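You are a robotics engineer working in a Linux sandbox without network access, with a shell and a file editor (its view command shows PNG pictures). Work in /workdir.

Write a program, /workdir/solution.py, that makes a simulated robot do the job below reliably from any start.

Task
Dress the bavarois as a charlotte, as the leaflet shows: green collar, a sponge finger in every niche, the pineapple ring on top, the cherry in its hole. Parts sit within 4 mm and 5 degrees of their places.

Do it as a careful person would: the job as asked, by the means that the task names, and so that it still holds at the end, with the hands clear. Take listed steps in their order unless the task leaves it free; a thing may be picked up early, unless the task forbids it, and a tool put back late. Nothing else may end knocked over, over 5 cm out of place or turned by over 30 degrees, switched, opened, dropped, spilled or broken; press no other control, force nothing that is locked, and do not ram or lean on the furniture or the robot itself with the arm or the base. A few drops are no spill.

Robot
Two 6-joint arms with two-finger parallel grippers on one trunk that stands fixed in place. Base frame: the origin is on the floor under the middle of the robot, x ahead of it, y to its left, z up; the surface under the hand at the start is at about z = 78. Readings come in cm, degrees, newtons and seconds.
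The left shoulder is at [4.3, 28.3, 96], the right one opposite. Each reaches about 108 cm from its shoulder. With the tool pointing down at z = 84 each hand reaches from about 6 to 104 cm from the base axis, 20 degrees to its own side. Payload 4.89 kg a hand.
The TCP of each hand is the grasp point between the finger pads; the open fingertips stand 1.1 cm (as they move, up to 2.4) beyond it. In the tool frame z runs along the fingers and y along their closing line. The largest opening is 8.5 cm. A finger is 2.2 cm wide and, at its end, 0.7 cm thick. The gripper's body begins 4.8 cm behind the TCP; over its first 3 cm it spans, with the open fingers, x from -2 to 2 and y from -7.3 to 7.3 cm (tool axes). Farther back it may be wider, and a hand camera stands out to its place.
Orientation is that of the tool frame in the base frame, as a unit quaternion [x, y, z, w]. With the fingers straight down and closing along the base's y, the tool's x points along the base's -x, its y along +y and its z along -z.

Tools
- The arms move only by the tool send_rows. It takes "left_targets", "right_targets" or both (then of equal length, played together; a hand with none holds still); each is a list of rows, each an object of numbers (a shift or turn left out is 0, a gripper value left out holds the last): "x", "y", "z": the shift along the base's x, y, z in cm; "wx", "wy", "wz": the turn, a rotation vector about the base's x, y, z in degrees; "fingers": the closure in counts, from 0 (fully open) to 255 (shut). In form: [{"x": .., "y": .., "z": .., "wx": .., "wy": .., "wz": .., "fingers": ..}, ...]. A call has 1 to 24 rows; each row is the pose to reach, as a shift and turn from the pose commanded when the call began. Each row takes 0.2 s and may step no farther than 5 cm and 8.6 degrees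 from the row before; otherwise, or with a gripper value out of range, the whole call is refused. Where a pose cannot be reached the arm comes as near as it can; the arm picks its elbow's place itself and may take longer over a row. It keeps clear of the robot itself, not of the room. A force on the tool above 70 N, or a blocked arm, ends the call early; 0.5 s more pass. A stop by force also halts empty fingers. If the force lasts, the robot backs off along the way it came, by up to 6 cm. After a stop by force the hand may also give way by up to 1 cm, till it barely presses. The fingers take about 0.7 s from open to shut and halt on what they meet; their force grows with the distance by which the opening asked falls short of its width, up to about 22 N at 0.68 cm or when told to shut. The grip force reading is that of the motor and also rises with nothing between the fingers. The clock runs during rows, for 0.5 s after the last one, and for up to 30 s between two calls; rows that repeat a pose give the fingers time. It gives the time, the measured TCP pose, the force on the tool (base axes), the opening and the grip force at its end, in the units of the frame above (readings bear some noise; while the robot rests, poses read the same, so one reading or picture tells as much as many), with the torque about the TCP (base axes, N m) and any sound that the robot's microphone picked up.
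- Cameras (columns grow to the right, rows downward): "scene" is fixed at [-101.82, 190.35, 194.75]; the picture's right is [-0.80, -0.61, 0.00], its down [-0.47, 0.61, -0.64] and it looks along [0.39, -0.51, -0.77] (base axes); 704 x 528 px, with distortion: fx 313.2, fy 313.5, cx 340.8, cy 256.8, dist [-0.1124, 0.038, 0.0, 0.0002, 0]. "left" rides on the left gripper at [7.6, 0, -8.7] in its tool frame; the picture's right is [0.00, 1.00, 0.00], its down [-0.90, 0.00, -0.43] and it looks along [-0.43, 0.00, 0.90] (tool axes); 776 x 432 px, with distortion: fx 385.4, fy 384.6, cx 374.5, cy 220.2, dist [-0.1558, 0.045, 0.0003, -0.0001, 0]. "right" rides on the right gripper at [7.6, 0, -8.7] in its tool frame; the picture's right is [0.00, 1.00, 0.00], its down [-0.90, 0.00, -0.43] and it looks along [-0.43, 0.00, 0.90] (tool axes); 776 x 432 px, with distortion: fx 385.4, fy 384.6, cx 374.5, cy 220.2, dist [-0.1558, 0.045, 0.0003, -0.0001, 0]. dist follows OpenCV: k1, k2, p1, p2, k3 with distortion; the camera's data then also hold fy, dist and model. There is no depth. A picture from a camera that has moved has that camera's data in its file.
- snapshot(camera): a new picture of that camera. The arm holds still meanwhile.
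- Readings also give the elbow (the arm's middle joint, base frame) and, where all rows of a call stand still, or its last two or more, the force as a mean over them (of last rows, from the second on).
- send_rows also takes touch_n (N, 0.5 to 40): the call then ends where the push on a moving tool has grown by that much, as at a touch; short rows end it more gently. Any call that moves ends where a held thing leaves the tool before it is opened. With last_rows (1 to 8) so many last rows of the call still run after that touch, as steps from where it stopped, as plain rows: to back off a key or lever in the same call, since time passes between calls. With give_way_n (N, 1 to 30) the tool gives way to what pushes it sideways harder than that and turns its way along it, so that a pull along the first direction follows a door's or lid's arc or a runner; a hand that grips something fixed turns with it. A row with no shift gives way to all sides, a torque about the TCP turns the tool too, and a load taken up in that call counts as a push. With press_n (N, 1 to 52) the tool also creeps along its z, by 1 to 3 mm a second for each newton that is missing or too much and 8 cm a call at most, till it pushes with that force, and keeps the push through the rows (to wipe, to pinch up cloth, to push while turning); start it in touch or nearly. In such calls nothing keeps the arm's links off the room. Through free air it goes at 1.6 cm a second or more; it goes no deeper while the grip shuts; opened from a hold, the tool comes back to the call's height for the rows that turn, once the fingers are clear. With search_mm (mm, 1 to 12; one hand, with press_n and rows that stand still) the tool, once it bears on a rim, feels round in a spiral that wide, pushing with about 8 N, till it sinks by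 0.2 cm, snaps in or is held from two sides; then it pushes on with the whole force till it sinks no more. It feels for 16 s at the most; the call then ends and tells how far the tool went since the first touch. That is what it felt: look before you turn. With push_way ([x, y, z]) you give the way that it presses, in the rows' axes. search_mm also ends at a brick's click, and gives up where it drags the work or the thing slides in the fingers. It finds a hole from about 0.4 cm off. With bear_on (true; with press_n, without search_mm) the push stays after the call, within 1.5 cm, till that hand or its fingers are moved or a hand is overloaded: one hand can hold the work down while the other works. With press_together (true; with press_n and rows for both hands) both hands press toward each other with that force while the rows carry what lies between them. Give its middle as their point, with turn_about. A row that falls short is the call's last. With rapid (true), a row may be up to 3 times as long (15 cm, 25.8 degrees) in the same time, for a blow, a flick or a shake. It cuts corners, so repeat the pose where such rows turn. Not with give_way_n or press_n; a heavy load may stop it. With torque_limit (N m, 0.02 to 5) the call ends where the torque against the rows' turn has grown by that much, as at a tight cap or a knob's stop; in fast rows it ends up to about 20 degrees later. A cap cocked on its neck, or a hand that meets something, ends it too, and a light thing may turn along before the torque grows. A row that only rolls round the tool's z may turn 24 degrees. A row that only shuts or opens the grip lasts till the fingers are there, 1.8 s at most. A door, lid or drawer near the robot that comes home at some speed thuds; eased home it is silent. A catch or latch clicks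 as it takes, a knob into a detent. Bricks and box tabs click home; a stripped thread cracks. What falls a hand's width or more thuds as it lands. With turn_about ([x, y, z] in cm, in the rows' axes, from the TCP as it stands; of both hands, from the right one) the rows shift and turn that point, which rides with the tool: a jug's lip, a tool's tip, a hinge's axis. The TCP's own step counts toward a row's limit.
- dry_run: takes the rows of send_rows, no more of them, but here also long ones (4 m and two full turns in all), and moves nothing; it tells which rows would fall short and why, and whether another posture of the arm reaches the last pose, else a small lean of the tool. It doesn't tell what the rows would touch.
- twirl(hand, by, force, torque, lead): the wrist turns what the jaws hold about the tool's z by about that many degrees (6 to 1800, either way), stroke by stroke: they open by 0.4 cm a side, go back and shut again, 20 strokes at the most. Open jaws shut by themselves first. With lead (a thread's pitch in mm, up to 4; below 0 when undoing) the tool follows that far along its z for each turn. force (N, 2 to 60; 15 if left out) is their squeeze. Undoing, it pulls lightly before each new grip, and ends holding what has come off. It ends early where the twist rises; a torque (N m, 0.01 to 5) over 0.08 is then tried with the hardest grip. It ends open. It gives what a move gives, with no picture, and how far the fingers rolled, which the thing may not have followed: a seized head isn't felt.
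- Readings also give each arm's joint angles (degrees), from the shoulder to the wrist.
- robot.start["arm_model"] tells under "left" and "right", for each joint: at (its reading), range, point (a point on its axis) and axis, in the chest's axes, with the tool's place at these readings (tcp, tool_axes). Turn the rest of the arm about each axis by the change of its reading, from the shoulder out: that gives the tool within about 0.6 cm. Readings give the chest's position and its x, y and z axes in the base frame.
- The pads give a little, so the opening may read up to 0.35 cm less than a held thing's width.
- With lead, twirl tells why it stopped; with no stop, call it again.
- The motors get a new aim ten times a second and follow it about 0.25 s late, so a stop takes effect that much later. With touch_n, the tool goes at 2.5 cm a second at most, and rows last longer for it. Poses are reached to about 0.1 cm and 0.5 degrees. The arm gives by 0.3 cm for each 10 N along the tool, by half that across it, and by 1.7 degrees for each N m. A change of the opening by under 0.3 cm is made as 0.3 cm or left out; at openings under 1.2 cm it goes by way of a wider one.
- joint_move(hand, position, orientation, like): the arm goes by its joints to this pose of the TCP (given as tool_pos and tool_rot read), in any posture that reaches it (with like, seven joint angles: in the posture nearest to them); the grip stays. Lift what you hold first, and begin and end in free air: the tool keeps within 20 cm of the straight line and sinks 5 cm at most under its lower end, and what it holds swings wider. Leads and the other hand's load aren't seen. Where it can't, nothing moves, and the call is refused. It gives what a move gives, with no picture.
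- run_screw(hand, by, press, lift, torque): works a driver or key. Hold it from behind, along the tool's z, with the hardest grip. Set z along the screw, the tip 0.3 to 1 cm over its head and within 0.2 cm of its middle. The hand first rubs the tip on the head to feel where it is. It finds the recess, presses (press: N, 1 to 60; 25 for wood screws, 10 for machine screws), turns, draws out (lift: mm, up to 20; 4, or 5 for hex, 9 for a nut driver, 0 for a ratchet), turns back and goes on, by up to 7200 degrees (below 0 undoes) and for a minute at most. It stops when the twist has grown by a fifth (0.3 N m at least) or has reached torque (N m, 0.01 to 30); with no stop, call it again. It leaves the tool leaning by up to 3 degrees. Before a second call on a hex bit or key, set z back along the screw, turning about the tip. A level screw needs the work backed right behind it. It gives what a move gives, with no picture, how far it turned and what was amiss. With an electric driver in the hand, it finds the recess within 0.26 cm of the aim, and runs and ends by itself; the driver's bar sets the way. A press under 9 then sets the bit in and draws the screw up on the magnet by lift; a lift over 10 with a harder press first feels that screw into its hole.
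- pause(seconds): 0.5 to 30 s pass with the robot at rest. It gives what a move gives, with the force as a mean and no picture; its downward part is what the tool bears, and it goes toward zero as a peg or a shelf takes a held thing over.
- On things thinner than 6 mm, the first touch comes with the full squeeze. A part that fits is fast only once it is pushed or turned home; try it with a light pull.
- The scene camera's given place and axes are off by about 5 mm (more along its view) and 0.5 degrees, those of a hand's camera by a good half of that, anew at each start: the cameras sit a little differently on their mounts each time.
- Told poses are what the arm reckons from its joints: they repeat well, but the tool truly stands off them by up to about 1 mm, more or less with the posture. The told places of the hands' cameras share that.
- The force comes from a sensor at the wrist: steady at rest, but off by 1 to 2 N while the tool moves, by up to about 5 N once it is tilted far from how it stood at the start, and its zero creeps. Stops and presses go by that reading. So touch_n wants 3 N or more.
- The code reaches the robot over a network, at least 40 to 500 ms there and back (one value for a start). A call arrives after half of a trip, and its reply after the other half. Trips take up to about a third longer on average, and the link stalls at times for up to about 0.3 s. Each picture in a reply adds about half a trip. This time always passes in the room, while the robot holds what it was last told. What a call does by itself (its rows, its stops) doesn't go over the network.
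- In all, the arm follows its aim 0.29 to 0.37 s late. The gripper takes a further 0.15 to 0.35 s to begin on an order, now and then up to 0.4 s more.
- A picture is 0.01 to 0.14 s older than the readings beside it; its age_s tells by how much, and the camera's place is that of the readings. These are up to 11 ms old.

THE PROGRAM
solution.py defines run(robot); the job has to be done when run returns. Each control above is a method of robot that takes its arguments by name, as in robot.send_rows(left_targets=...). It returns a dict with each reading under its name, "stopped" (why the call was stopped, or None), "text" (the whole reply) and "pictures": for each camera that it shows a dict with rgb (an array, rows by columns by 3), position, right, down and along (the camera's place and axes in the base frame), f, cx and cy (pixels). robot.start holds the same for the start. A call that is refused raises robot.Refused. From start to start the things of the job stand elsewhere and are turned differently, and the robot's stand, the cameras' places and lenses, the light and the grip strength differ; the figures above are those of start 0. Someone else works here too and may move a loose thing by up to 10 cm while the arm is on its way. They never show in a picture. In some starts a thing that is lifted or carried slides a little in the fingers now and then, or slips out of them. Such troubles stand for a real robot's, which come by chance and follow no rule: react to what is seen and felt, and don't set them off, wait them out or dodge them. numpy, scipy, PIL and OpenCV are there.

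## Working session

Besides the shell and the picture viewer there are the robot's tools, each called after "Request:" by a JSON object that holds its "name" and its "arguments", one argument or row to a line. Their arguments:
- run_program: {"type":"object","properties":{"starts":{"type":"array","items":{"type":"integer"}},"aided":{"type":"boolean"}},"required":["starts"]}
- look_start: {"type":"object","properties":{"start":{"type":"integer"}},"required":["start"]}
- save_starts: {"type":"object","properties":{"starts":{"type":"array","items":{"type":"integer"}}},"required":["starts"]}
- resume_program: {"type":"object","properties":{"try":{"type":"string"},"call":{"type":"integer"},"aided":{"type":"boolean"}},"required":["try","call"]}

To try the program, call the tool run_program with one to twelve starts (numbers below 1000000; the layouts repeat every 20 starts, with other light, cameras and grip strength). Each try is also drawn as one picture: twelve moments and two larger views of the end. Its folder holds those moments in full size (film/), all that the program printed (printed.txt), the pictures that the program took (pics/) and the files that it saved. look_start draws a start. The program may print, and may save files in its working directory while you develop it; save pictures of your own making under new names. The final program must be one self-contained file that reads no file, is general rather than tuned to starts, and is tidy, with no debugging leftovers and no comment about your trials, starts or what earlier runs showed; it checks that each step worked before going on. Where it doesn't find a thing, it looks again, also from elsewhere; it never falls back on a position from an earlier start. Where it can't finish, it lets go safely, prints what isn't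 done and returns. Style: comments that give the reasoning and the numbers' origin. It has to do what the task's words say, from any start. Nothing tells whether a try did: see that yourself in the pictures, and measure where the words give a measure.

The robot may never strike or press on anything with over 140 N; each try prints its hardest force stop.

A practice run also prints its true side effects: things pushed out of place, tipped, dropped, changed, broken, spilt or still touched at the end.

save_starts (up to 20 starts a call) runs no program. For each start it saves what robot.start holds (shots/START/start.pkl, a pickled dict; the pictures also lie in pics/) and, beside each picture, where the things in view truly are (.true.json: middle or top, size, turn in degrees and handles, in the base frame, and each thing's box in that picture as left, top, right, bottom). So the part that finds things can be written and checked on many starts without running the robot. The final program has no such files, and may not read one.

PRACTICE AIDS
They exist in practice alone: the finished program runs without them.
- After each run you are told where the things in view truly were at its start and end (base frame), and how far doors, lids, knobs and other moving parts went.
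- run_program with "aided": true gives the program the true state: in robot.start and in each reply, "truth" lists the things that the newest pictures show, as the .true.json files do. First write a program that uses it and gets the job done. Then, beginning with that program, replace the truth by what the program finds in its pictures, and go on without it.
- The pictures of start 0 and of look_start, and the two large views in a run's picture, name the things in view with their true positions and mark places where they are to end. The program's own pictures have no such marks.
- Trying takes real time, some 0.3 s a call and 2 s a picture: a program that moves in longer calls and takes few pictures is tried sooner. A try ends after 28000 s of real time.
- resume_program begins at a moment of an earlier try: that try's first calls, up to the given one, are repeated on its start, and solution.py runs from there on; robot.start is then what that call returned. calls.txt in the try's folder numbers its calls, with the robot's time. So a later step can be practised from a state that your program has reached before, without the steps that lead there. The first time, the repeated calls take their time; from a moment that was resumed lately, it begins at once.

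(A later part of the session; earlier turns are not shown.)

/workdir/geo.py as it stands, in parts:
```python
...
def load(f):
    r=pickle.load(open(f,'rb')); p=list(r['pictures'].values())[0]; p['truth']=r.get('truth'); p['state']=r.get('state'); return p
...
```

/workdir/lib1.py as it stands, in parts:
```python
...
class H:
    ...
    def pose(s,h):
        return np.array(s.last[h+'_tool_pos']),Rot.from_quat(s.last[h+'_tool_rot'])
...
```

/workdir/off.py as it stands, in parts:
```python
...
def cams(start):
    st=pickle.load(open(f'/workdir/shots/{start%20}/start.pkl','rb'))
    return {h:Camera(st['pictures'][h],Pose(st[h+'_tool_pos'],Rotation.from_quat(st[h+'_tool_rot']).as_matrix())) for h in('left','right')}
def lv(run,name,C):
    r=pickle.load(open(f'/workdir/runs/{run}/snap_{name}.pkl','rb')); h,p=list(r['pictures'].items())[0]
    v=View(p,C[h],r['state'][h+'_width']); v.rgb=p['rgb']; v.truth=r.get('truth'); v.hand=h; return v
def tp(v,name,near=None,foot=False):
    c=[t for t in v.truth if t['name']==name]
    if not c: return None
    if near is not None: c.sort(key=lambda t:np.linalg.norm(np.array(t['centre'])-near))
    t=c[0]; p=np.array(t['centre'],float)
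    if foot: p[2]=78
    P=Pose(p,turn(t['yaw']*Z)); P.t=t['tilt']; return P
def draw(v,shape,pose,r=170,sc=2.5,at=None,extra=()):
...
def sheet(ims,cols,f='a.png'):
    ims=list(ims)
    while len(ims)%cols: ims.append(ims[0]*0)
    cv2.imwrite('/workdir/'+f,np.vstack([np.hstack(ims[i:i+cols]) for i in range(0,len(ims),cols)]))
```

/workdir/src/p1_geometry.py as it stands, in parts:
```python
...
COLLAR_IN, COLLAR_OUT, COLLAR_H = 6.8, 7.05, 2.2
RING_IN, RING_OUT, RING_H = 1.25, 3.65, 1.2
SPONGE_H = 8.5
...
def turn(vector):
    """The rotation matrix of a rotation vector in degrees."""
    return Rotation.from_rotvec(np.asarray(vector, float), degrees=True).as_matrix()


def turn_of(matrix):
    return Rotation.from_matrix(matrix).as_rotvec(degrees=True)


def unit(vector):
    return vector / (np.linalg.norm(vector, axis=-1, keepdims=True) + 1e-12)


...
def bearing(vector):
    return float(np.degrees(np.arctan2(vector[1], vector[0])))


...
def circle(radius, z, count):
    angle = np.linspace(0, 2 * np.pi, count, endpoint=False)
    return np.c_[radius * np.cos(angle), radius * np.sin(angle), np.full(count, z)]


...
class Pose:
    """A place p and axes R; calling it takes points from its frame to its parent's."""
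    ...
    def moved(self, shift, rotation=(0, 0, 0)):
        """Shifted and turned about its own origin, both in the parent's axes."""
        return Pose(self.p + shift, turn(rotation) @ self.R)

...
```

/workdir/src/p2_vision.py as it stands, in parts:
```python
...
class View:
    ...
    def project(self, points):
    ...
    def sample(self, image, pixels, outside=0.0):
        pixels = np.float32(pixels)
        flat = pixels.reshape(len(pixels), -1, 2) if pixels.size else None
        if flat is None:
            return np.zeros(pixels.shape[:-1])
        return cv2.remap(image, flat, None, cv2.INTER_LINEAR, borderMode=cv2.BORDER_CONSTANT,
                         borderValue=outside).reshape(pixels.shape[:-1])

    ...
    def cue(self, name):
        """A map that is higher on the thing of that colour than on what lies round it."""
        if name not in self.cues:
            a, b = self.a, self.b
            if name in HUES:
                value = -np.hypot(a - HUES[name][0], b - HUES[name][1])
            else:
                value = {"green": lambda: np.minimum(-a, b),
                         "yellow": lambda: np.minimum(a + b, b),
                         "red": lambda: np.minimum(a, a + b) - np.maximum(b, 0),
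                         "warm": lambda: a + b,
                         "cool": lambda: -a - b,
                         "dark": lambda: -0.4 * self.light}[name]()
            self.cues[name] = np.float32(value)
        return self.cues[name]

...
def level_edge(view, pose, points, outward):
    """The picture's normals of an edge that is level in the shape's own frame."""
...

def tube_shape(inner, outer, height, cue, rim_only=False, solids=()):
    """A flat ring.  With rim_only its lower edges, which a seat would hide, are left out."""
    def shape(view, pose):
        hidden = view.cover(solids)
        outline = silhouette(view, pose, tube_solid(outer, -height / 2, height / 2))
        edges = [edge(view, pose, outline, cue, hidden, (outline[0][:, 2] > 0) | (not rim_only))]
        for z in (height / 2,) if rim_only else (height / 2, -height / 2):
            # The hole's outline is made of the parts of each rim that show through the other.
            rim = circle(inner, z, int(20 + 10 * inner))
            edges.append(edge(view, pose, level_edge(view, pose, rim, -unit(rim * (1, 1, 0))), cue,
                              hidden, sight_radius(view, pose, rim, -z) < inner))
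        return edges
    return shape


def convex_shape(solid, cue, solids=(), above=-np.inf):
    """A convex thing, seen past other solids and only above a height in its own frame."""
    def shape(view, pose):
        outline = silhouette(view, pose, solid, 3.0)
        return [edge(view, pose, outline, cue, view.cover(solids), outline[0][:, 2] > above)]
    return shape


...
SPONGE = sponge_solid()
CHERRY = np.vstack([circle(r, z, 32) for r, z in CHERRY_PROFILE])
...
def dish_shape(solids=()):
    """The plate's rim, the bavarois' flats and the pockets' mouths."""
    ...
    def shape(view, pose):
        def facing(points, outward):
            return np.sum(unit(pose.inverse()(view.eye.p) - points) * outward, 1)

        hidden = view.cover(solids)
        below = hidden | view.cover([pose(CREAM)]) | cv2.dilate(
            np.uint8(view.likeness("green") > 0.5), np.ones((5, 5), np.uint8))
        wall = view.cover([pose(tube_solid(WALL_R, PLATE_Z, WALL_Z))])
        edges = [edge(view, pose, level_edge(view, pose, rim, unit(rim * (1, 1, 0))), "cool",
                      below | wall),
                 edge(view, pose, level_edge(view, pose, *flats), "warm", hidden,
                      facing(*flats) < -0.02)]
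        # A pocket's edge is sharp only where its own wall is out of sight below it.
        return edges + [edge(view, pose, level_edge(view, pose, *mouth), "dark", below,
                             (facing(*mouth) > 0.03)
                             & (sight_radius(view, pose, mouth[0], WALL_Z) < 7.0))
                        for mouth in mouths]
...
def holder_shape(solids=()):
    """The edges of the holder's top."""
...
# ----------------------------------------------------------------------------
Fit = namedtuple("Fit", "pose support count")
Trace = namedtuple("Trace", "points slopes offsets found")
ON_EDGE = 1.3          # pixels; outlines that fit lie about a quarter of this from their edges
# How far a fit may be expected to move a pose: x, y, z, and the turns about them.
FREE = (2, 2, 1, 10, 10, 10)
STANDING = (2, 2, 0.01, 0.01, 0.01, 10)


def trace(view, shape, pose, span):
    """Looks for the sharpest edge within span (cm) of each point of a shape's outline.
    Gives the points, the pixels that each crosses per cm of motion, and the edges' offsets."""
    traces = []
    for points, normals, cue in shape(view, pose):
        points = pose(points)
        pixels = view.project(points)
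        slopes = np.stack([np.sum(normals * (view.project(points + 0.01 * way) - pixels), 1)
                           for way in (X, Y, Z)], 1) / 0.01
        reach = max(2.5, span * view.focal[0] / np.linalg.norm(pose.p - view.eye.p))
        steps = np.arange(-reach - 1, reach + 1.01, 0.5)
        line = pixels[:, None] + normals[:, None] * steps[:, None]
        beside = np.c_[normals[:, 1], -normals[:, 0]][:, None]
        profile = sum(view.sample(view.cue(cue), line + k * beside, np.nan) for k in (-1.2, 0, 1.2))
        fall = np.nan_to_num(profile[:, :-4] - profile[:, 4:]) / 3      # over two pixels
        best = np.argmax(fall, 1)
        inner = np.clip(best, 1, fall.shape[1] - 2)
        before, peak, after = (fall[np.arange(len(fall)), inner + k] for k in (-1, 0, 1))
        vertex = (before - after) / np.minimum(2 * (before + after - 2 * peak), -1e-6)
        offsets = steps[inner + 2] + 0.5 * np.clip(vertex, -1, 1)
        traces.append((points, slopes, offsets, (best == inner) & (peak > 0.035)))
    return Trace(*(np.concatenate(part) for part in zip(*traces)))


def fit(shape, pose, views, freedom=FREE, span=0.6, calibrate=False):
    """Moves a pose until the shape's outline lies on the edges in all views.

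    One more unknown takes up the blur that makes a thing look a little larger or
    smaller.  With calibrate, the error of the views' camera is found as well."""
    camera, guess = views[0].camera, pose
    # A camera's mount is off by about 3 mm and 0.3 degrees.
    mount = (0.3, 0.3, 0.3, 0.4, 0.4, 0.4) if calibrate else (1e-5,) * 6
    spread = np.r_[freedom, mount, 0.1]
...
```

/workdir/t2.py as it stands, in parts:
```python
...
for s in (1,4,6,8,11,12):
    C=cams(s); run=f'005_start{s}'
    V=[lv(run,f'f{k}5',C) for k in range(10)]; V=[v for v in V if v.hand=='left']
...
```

```bash
cd /workdir && python - <<'E'
import re
s=open('src/p2_vision.py').read()
s=s.replace('''                         "warm": lambda: a + b,
''','''                         "pale": lambda: 0.3 * self.light + self.cue("cream"),
''').replace('level_edge(view, pose, *flats), "warm"','level_edge(view, pose, *flats), "pale"')
open('src/p2_vision.py','w').write(s)
E
cat > t3.py <<'E'
from off import *
ims=[]
def groups(shape,pose,V):
    out=[]
    for k in range(len(shape(V[0],pose))):
        o=np.concatenate([(lambda t:t.offsets[t.found])(trace(v,lambda v,p:[shape(v,p)[k]],pose,0.2)) for v in V])
        out.append((len(o),round(float(np.median(o)),2),round(float(np.median(abs(o-np.median(o)))),2)) if len(o) else None)
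    return out
for s in (2,9):
    C=cams(s); run=f'003_start{s}'
    for h,names in (('right',[f'dish{k}' for k in range(12)]),('left',[f'ldish{k}' for k in range(6)])):
        V=[lv(run,n,C) for n in names]; D=tp(V[0],'bavarois dish',foot=True)
        F=fit(dish_shape(),D.moved([0.3,-0.3,0],[0,0,2]),V,(2,2,0.05,0.01,0.01,10),0.9,True)
        print(s,h,F.pose.p-D.p,round(F.pose.yaw-D.yaw,2),round(F.support,2),F.count,C[h].error.p,turn_of(C[h].error.R),groups(dish_shape(),F.pose,V))
    pickle.dump({h:(C[h].error.p,C[h].error.R) for h in C},open(f'cal{s}.pkl','wb'))
    for nm,key,shape in (('collar','green collar',tube_shape(COLLAR_IN,COLLAR_OUT,COLLAR_H,'green')),('ring','pineapple ring',tube_shape(RING_IN,RING_OUT,RING_H,'yellow'))):
        V=[lv(run,f'{nm}{k}',C) for k in range(5)]; T=tp(V[0],key)
        for sub in ([V[1]],[V[0]],V[2:4],V):
            F=fit(shape,T.moved([0.4,-0.4,0.3]),sub,FREE,1.0)
            print(nm,len(sub),F.pose.p-T.p,round(F.pose.tilt,1),T.t,F.pose.axis,round(F.support,2),F.count)
        print(groups(shape,F.pose,V)); ims.append(draw(V[1],shape,F.pose,*((180,1.6) if nm=='collar' else (120,2.4))))
    V=[lv(run,f'holder{k}',C) for k in range(8)]; T=tp(V[0],'biscuit holder',foot=True)
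    sol=[(T@Pose((*q,SLOT_Z+4.25)))(SPONGE) for q in SLOTS]; shape=holder_shape(sol)
    for sub in ([V[1]],[V[4]],[V[7]],V):
        F=fit(shape,T.moved([0.4,-0.4,0],[0,0,2]),sub,STANDING,1.0); print('holder',len(sub),F.pose.p-T.p,round(F.pose.yaw-T.yaw,1),round(F.support,2),F.count)
    print(groups(shape,F.pose,V)); H=F.pose
    ex=[]
    for q in SLOTS:
        P=H@Pose((*q,SLOT_Z+4.25)); sh=convex_shape(SPONGE,'sponge',[(H@Pose((*r,SLOT_Z+4.25)))(SPONGE) for r in SLOTS if r!=q],-1.5); ex.append((sh,P))
        F=fit(sh,P,V,(0.5,0.5,0.5,3,3,3),0.3); print('  ',H.R.T@(F.pose.p-P.p),turn_of(H.R.T@F.pose.R),round(F.support,2),F.count,groups(sh,F.pose,V))
    ims.append(draw(V[1 if s==2 else 6],shape,H,180,1.6,extra=ex))
sheet(ims,3)
E
python t3.py
```

```text
2 right [0.05 0.01 0.05] 0.57 0.88 1771 [-0.11 -0.07  0.07] [-0.2   0.09 -0.12] [(961, 0.12, 0.18), (574, 0.1, 0.55), (104, -0.47, 0.19), (95, -0.35, 0.27), (101, -0.27, 0.23)]
2 left [ 0.23 -0.03 -0.  ] 0.45 0.93 880 [0.12 0.15 0.64] [ 0.04 -0.02 -0.32] [(452, 0.02, 0.14), (299, -0.02, 0.48), (42, -0.58, 0.14), (52, -0.72, 0.18), (50, -0.46, 0.14)]
collar 1 [ 0.04 -0.1  -0.05] 8.1 8 [-0.05 -0.13  0.99] 0.76 195
collar 1 [ 0.04 -0.07 -0.11] 7.7 8 [-0.08 -0.11  0.99] 0.88 195
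collar 2 [-0.02 -0.09 -0.02] 7.7 8 [-0.06 -0.12  0.99] 0.62 405
collar 5 [ 0.01 -0.1  -0.03] 8.1 8 [-0.05 -0.13  0.99] 0.55 906
[(699, -0.19, 0.3), (64, 0.01, 1.14), (354, -0.31, 0.78)]
ring 1 [-0.18  0.03  0.39] 12.7 10 [0.22 0.01 0.98] 0.67 90
ring 1 [-0.13  0.07  0.52] 12.9 10 [0.22 0.03 0.97] 0.73 85
ring 2 [-0.09  0.03  0.07] 7.8 10 [ 0.14 -0.    0.99] 0.42 139
ring 5 [-0.07  0.02  0.07] 9.3 10 [0.16 0.   0.99] 0.4 346
[(494, 0.69, 0.93), (39, 0.06, 2.27), (60, 0.56, 0.75)]
holder 1 [ 0.15 -0.08  0.  ] 0.1 1.0 56
holder 1 [ 0.19 -0.14  0.  ] 0.1 1.0 144
holder 1 [ 0.17 -0.09  0.  ] 0.1 0.97 141
holder 8 [ 0.17 -0.09  0.  ] 0.1 0.97 710
[(179, -0.04, 0.21), (120, -0.03, 0.13), (213, 0.32, 0.31), (206, 0.19, 0.15)]
   [-0.03  0.01  0.05] [0.35 1.19 0.75] 0.56 231 [(266, 0.19, 0.34)]
   [-0.03 -0.02 -0.13] [-0.31  0.48  0.71] 0.77 240 [(251, 0.04, 0.33)]
   [-0.03 -0.01  0.02] [-0.21  1.04  1.03] 0.77 221 [(236, 0.22, 0.28)]
   [-0.03 -0.02 -0.07] [-0.07  0.43  0.71] 0.77 233 [(257, 0.12, 0.38)]
   [-0.05 -0.02  0.01] [-0.42  0.64  0.15] 0.91 255 [(268, 0.23, 0.34)]
   [-0.02 -0.02  0.02] [ 0.22 -0.02  1.47] 0.66 227 [(257, 0.07, 0.34)]
   [-0.06 -0.02 -0.03] [-0.52  0.53  0.08] 0.73 219 [(238, 0.13, 0.25)]
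   [-0.03 -0.04 -0.14] [-0.79 -0.54  1.34] 0.75 249 [(273, 0.1, 0.33)]
   [-0.06  0.01  0.06] [-0.64  0.64 -0.06] 0.33 179 [(236, 0.08, 0.46)]
   [-0.03 -0.01  0.02] [0.2  0.1  1.34] 0.57 203 [(245, 0.12, 0.37)]
9 right [-0.01  0.06  0.02] 0.15 0.93 1833 [-0.04 -0.02  0.39] [ 0.08  0.31 -0.04] [(966, 0.1, 0.19), (591, 0.12, 0.36), (97, -0.34, 0.21), (97, -0.22, 0.24), (95, -0.23, 0.17)]
9 left [-0.03 -0.3  -0.01] -0.04 0.95 896 [0.08 0.29 0.35] [ 0.1  -0.06 -0.1 ] [(451, -0.02, 0.12), (300, 0.01, 0.39), (49, -0.46, 0.2), (51, -0.51, 0.25), (53, -0.36, 0.16)]
collar 1 [ 0.03  0.12 -0.  ] 1.0 0 [0.02 0.01 1.  ] 0.76 197
collar 1 [ 0.02  0.13 -0.06] 1.8 0 [-0.02  0.03  1.  ] 0.87 193
collar 2 [ 0.02  0.13 -0.03] 0.0 0 [-0.  0.  1.] 0.63 392
collar 5 [0.03 0.12 0.02] 0.6 0 [0.01 0.   1.  ] 0.67 922
[(786, -0.18, 0.33), (87, 0.06, 0.85), (328, -0.36, 1.08)]
ring 1 [-0.09  0.08  0.2 ] 1.8 0 [0.03 0.01 1.  ] 0.62 86
ring 1 [-0.1   0.14  0.36] 3.2 0 [0.05 0.03 1.  ] 0.75 90
ring 2 [-0.02  0.11  0.06] 0.4 0 [ 0.   -0.01  1.  ] 0.57 161
ring 5 [-0.03  0.1   0.04] 0.4 0 [-0.    0.01  1.  ] 0.5 369
[(525, 0.42, 0.96), (57, 0.53, 0.99), (69, 0.85, 1.28)]
holder 1 [ 0.05 -0.28  0.  ] -0.0 1.0 58
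holder 1 [ 0.05 -0.32 -0.  ] -0.0 1.0 144
holder 1 [ 0.08 -0.29  0.  ] 0.0 1.0 144
holder 8 [ 0.07 -0.29 -0.  ] -0.0 0.94 704
[(172, 0.05, 0.3), (120, 0.07, 0.16), (221, 0.03, 0.27), (194, -0.05, 0.22)]
   [-0.05 -0.   -0.06] [0.1  0.96 0.94] 0.76 261 [(279, 0.18, 0.31)]
   [-0.05 -0.01 -0.14] [-0.08  0.46  0.57] 0.76 255 [(265, 0.02, 0.3)]
   [-0.04 -0.03 -0.02] [-0.35  0.77  0.79] 0.76 218 [(231, 0.19, 0.28)]
   [-0.03 -0.06 -0.18] [-1.42 -0.6   0.82] 0.72 232 [(268, 0.14, 0.38)]
   [-0.06 -0.04 -0.01] [-0.58  0.57 -0.3 ] 0.83 247 [(262, 0.17, 0.31)]
   [-0.04 -0.02  0.02] [0.04 0.32 1.87] 0.71 235 [(264, 0.19, 0.42)]
   [-0.05 -0.01 -0.04] [-0.17  0.24  0.3 ] 0.78 217 [(236, 0.15, 0.3)]
   [-0.05 -0.05 -0.19] [-1.06 -0.21  1.64] 0.55 229 [(275, 0.27, 0.48)]
   [-0.03  0.02 -0.02] [ 0.13 -0.05 -0.  ] 0.61 196 [(243, 0.08, 0.4)]
   [-0.06 -0.03  0.05] [-0.53  0.42  0.35] 0.52 191 [(253, 0.1, 0.44)]
```

View /workdir/a.png

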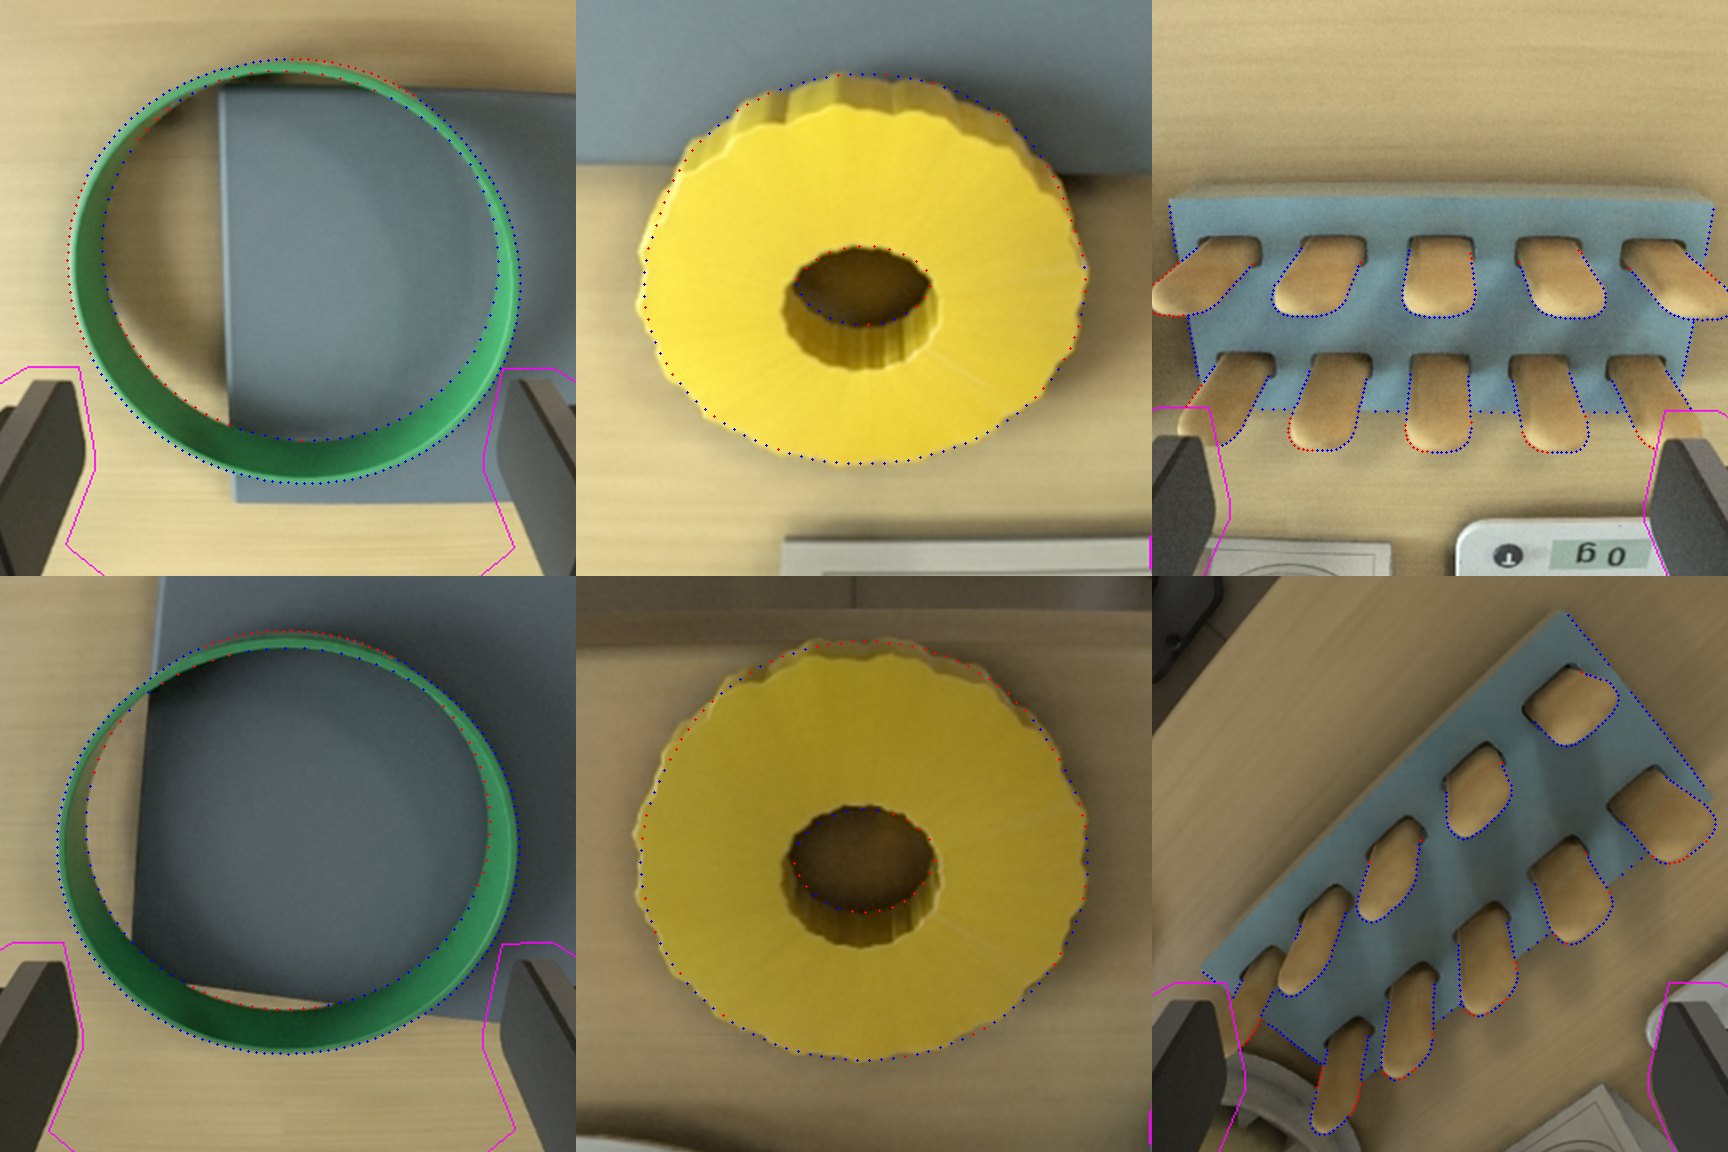

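```bash
cd /workdir && python - <<'E'
s=open('src/p2_vision.py').read()
a=s.index('Fit = namedtuple'); 
s=s[:a]+'''Fit = namedtuple("Fit", "pose support count")
Trace = namedtuple("Trace", "points ways offsets found")
GRAIN = 0.06           # how far edges lie from an outline that fits: a pixel, or a scallop
# How far a fit may be expected to move a pose: x, y, z, and the turns about them.
FREE = (2, 2, 1, 10, 10, 10)
STANDING = (2, 2, 0.01, 0.01, 0.01, 10)


def trace(view, shape, pose, span):
    """Looks for the sharpest edge within span of each point of a shape's outline.
    Gives the points, the way out across the line of sight, and how far out the edges lie."""
    traces = []
    for points, normals, cue in shape(view, pose):
        points = pose(points)
        pixels = view.project(points)
        slopes = np.stack([np.sum(normals * (view.project(points + 0.01 * way) - pixels), 1)
                           for way in (X, Y, Z)], 1) / 0.01
        reach = max(2.5, span * view.focal[0] / np.linalg.norm(pose.p - view.eye.p))
        steps = np.arange(-reach - 1, reach + 1.01, 0.5)
        line = pixels[:, None] + normals[:, None] * steps[:, None]
        beside = np.c_[normals[:, 1], -normals[:, 0]][:, None]
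        profile = sum(view.sample(view.cue(cue), line + k * beside, np.nan) for k in (-1.2, 0, 1.2))
        fall = np.nan_to_num(profile[:, :-4] - profile[:, 4:]) / 3      # over two pixels
        best = np.argmax(fall, 1)
        inner = np.clip(best, 1, fall.shape[1] - 2)
        before, peak, after = (fall[np.arange(len(fall)), inner + k] for k in (-1, 0, 1))
        vertex = (before - after) / np.minimum(2 * (before + after - 2 * peak), -1e-6)
        offsets = steps[inner + 2] + 0.5 * np.clip(vertex, -1, 1)
        traces.append((points, unit(slopes), offsets / (np.linalg.norm(slopes, axis=1) + 1e-9),
                       (best == inner) & (peak > 0.035)))      # 0.035: above the grain
    return Trace(*(np.concatenate(part) for part in zip(*traces)))


def fit(shape, pose, views, freedom=FREE, span=0.6, calibrate=False):
    """Moves a pose until the shape's outline lies on the edges in all views.

    One more unknown takes up the blur that makes a thing look a little larger or
    smaller.  With calibrate, the error of the views' camera is found as well."""
    camera, guess = views[0].camera, pose
    # A camera's mount is off by about 3 mm and 0.3 degrees.
    mount = (0.3, 0.3, 0.3, 0.4, 0.4, 0.4) if calibrate else (1e-5,) * 6
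    spread = np.r_[freedom, mount, 0.008]
    for width in np.r_[span, np.geomspace(span, 0.18, 12 if calibrate else 6)]:
        rows, offsets = [], []
        for view in views:
            points, ways, offset, found = trace(view, shape, pose, width)
            eye = view.eye
            rows.append(np.c_[ways, np.radians(np.cross(points - pose.p, ways)),
                              -ways @ eye.R, -np.radians(np.cross(points - eye.p, ways)) @ eye.R,
                              np.ones(len(points))][found])
            offsets.append(offset[found])
        rows, offsets = np.vstack(rows) * spread, np.concatenate(offsets)
        so_far = np.r_[pose.p - guess.p, turn_of(pose.R @ guess.R.T), np.zeros(7)]
        if calibrate:
            so_far[6:12] = np.r_[camera.error.p, turn_of(camera.error.R)]
        step = np.zeros(13)
        for scale in np.geomspace(width, max(1.5 * GRAIN, width / 3), 6):
            weights = (1 / GRAIN / (1 + ((offsets - rows @ step) / scale) ** 2)) ** 2
            step = np.linalg.solve(rows.T * weights @ rows + np.eye(13),
                                   rows.T @ (weights * offsets) - so_far / spread)
        step *= spread
        pose = pose.moved(step[:3], step[3:6])
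        if calibrate:
            camera.error = camera.error @ Pose(step[6:9], turn(step[9:12]))
    return judge(shape, pose, views)


def judge(shape, pose, views):
    """Which share of the outline has its edge, in the view where that is least."""
    traces = [trace(view, shape, pose, 5 * GRAIN) for view in views]
    hits = [each.found & (abs(each.offsets) < 2 * GRAIN) for each in traces]
    shares = [np.mean(each) for each in hits if len(each) >= 10]
    return Fit(pose, float(min(shares, default=0.0)), int(sum(map(np.sum, hits))))


'''
s=s.replace('''                         "red": lambda''','''                         "lit yellow": lambda: self.cue("yellow") + 0.4 * self.light,
                         "red": lambda''')
s=s.replace('def tube_shape(inner, outer, height, cue, rim_only=False, solids=()):','def tube_shape(inner, outer, height, cue, hole_cue, rim_only=False, solids=()):').replace('''-unit(rim * (1, 1, 0))), cue,
                              hidden, sight''','''-unit(rim * (1, 1, 0))),
                              hole_cue, hidden, sight''')
open('src/p2_vision.py','w').write(s)
s=open('src/p1_geometry.py').read().replace('1.25, 3.65, 1.2','1.22, 3.68, 1.2'); open('src/p1_geometry.py','w').write(s)
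s=open('off.py').read().replace('ON_EDGE','2*GRAIN'); open('off.py','w').write(s)
s=open('t3.py').read().replace("COLLAR_H,'green'","COLLAR_H,'green','green'").replace("RING_H,'yellow'","RING_H,'yellow','lit yellow'").replace("np.median(o)),2)","np.median(o)),3)").replace("np.median(o)))),2)","np.median(o)))),3)"); open('t3.py','w').write(s)
E
python t3.py | grep -v "^   "
cat > t4.py <<'E'
from off import *
ims=[]
BALL=np.vstack([circle(1.05*np.cos(t),1.05*np.sin(t),32) for t in np.linspace(-1.5,1.5,17)])
for s in (2,9):
    C=cams(s); run=f'003_start{s}'
    for h,e in pickle.load(open(f'cal{s}.pkl','rb')).items(): C[h].error=Pose(*e)
    V=[lv(run,f'cherry{k}',C) for k in range(5)]; T=tp(V[0],'cocktail cherry')
    F=fit(convex_shape(BALL,'red'),T,V,(1,1,1,.01,.01,.01),0.5); print(F.pose.p-T.p,F.support)
    sh=convex_shape(CHERRY,'red')
    best=[]
    for tilt,az in [(0,0),(180,0)]+[(t,a) for t in (60,120) for a in range(0,360,60)]:
        G=fit(sh,Pose(F.pose.p,turn(az*Z)@turn(tilt*Y)),V,(1,1,1,60,60,60),0.25)
        o=np.concatenate([(lambda t:t.offsets[t.found])(trace(v,sh,G.pose,0.25)) for v in V])
        best.append((np.mean(np.minimum(abs(o-np.median(o)),0.08)),G.pose.tilt,bearing(G.pose.axis),np.median(o),G.pose))
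    best.sort(key=lambda b:b[0]); print(np.array([b[:4] for b in best]).T*np.c_[[100,1,1,100]])
    for v in V: ims.append(draw(v,sh,best[0][4],44,4.2))
sheet(ims,5)
E
python t4.py
```

```text
2 right [0.05 0.01 0.13] 0.55 0.91 1825 [-0.1   0.02  0.03] [-0.05  0.07 -0.13] [(959, -0.0, 0.013), (574, 0.001, 0.031), (104, -0.031, 0.009), (96, -0.024, 0.016), (101, -0.024, 0.018)]
2 left [ 0.22 -0.03 -0.  ] 0.42 0.94 889 [0.12 0.18 0.68] [ 0.1  -0.02 -0.35] [(449, -0.01, 0.009), (298, -0.01, 0.025), (42, -0.047, 0.006), (51, -0.04, 0.014), (50, -0.037, 0.011)]
collar 1 [ 0.08 -0.09 -0.  ] 7.8 8 [-0.05 -0.13  0.99] 0.89 228
collar 1 [ 0.06 -0.07 -0.08] 7.5 8 [-0.07 -0.11  0.99] 0.89 197
collar 2 [-0.   -0.1   0.05] 7.7 8 [-0.05 -0.12  0.99] 0.71 432
collar 5 [ 0.02 -0.09  0.04] 7.8 8 [-0.05 -0.13  0.99] 0.7 1038
[(711, -0.022, 0.021), (63, 0.013, 0.034), (354, -0.013, 0.035)]
ring 1 [-0.09  0.01  0.28] 11.2 10 [0.19 0.   0.98] 0.99 132
ring 1 [-0.07  0.03  0.43] 12.0 10 [0.21 0.   0.98] 0.97 114
ring 2 [-0.03 -0.03  0.14] 10.1 10 [ 0.17 -0.02  0.98] 0.94 257
ring 5 [-0.01 -0.    0.11] 10.2 10 [ 0.18 -0.01  0.98] 0.88 585
[(510, 0.02, 0.035), (51, 0.021, 0.018), (62, -0.031, 0.017)]
holder 1 [ 0.13 -0.08  0.  ] 0.1 1.0 57
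holder 1 [ 0.19 -0.13 -0.01] 0.1 1.0 144
holder 1 [ 0.17 -0.1   0.  ] 0.1 0.98 142
holder 8 [ 0.17 -0.1  -0.01] 0.1 0.98 711
[(178, -0.008, 0.015), (120, -0.007, 0.009), (211, 0.006, 0.02), (205, 0.004, 0.009)]
9 right [-0.02  0.06  0.05] 0.16 0.94 1843 [-0.05  0.02  0.37] [ 0.15  0.32 -0.06] [(960, 0.001, 0.013), (596, 0.002, 0.021), (97, -0.023, 0.01), (96, -0.014, 0.015), (95, -0.017, 0.012)]
9 left [-0.03 -0.3  -0.01] -0.08 0.95 912 [0.08 0.34 0.38] [ 0.2  -0.05 -0.09] [(458, -0.011, 0.008), (300, -0.007, 0.021), (49, -0.039, 0.013), (51, -0.033, 0.012), (54, -0.031, 0.009)]
collar 1 [ 0.08  0.12 -0.01] 0.9 0 [0.01 0.01 1.  ] 0.98 252
collar 1 [ 0.04  0.14 -0.11] 2.0 0 [-0.02  0.03  1.  ] 0.94 209
collar 2 [ 0.03  0.12 -0.01] 0.2 0 [-0.  0.  1.] 0.81 455
collar 5 [0.04 0.11 0.04] 0.7 0 [0.01 0.01 1.  ] 0.82 1136
[(772, -0.017, 0.022), (86, 0.0, 0.031), (329, -0.011, 0.056)]
ring 1 [-0.    0.07  0.02] 0.4 0 [-0.01  0.    1.  ] 0.87 123
ring 1 [-0.04  0.12  0.14] 1.9 0 [-0.03  0.02  1.  ] 0.98 119
ring 2 [-0.01  0.06  0.06] 1.4 0 [-0.   -0.03  1.  ] 0.88 260
ring 5 [-0.01  0.08  0.05] 0.5 0 [-0.01 -0.    1.  ] 0.87 613
[(528, -0.005, 0.038), (55, -0.019, 0.013), (71, -0.042, 0.028)]
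holder 1 [ 0.04 -0.28 -0.  ] 0.0 1.0 57
holder 1 [ 0.05 -0.32 -0.01] -0.0 1.0 144
holder 1 [ 0.08 -0.3   0.  ] 0.0 1.0 144
holder 8 [ 0.07 -0.29 -0.02] -0.0 0.97 704
[(171, 0.002, 0.021), (120, 0.002, 0.013), (220, -0.007, 0.016), (194, -0.004, 0.015)]
[ 0.02 -0.    0.02] 0.8653846153846154
[[   2.67    3.09    3.32    3.43    3.48    3.58    3.6     3.66    3.67    3.69    3.77    3.81    3.84    3.86]
 [ 179.43   15.71   95.33   37.78  139.66   82.59  107.71  113.23   74.41   72.89   60.6   120.65  104.33   64.49]
 [ -24.45 -149.44  -85.72  164.09  -24.59  -65.72   81.33 -127.44   -4.15   46.71  105.43 -171.21  132.1  -110.03]
 [  -6.76   -6.21   -5.48   -6.08   -5.88   -5.65   -6.09   -5.76   -5.09   -5.33   -6.16   -5.47   -5.78   -5.97]]
[0.   0.06 0.06] 0.6851851851851852
[[   3.28    3.29    3.31    3.43    3.46    3.55    3.62    3.64    3.71    3.73    3.79    3.83    3.85    3.88]
 [  20.25   70.81  114.43  113.91  137.27  152.75  144.13   42.26  113.66   64.85  113.51   70.25   58.9    49.62]
 [  23.54 -178.63   -5.32  -81.81 -113.19 -164.44 -176.76    5.05   68.54  109.24  113.91 -118.37  -51.39   46.36]
 [  -7.04   -7.13   -7.07   -6.84   -7.26   -6.23   -6.27   -6.54   -7.29   -6.44   -6.25   -6.03   -6.37   -6.37]]
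```

View /workdir/a.png

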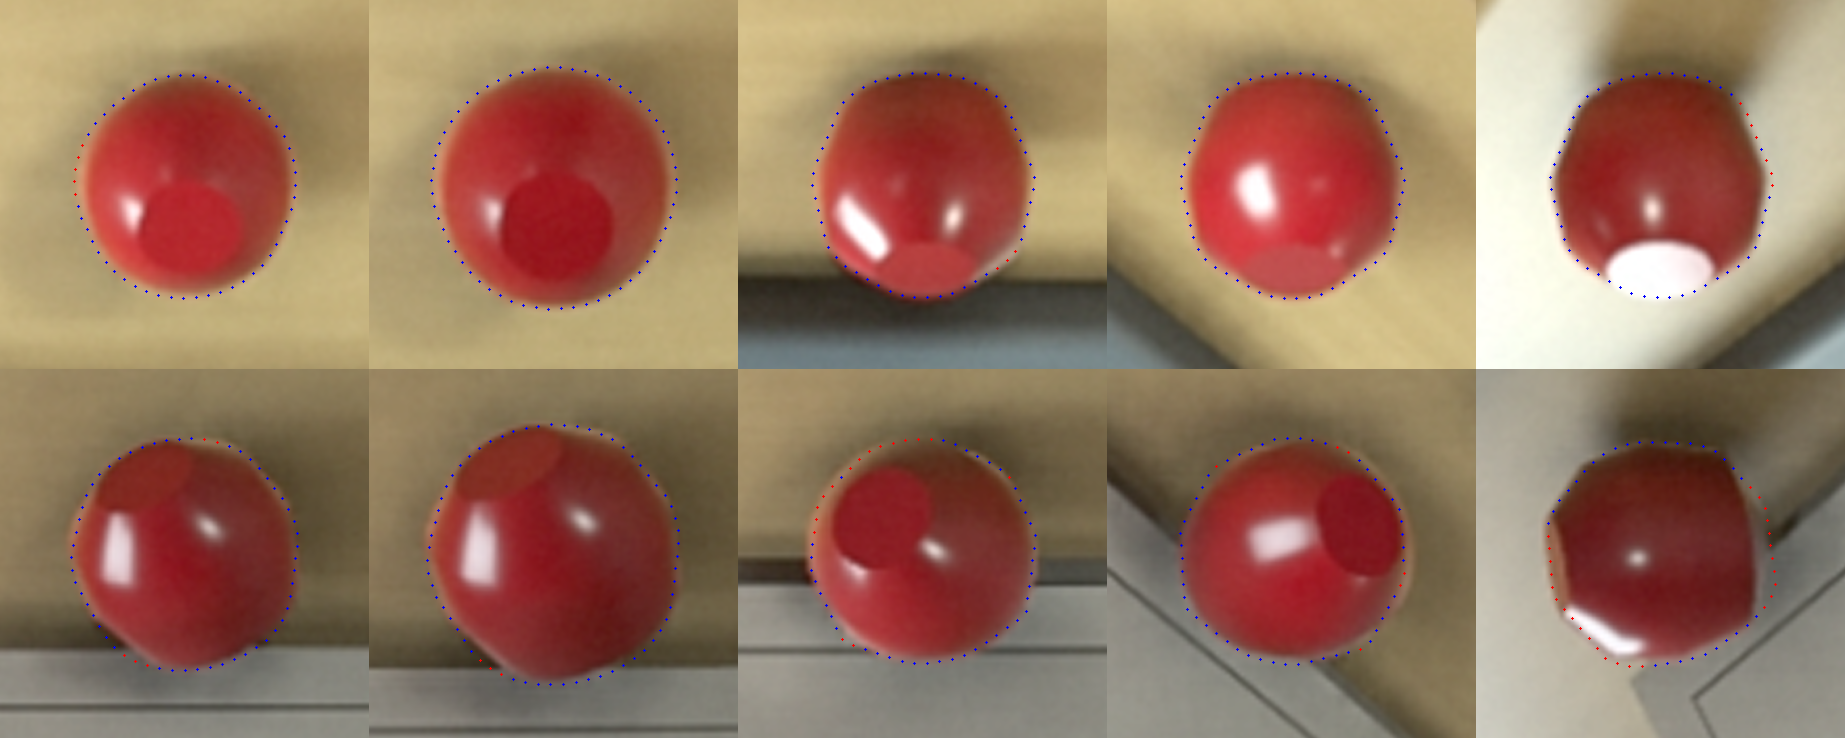

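```bash
cd /workdir && cat > t5.py <<'E'
from off import *
ims=[]
for s in (1,4,6,8,11,12):
    C=cams(s); run=f'005_start{s}'
    for n in ('k0','k1','k2','k4'):
        v=lv(run,n,C); T=tp(v,'cocktail cherry')
        if T is None: continue
        u=v.project(T.p); 
        if not(0<u[0]<776 and 0<u[1]<432): continue
        if np.linalg.norm(T.p-v.eye.p)>21: continue
        im=draw(v,lambda v,p:[(np.zeros((1,3)),np.array([[1.,0]]),'red')],T,44,3.5); cv2.putText(im,f'{s}{n} {T.t}',(2,14),0,0.5,(255,255,0)); ims.append(im)
sheet(ims,6)
E
python t5.py
```

```text
(no output)
```

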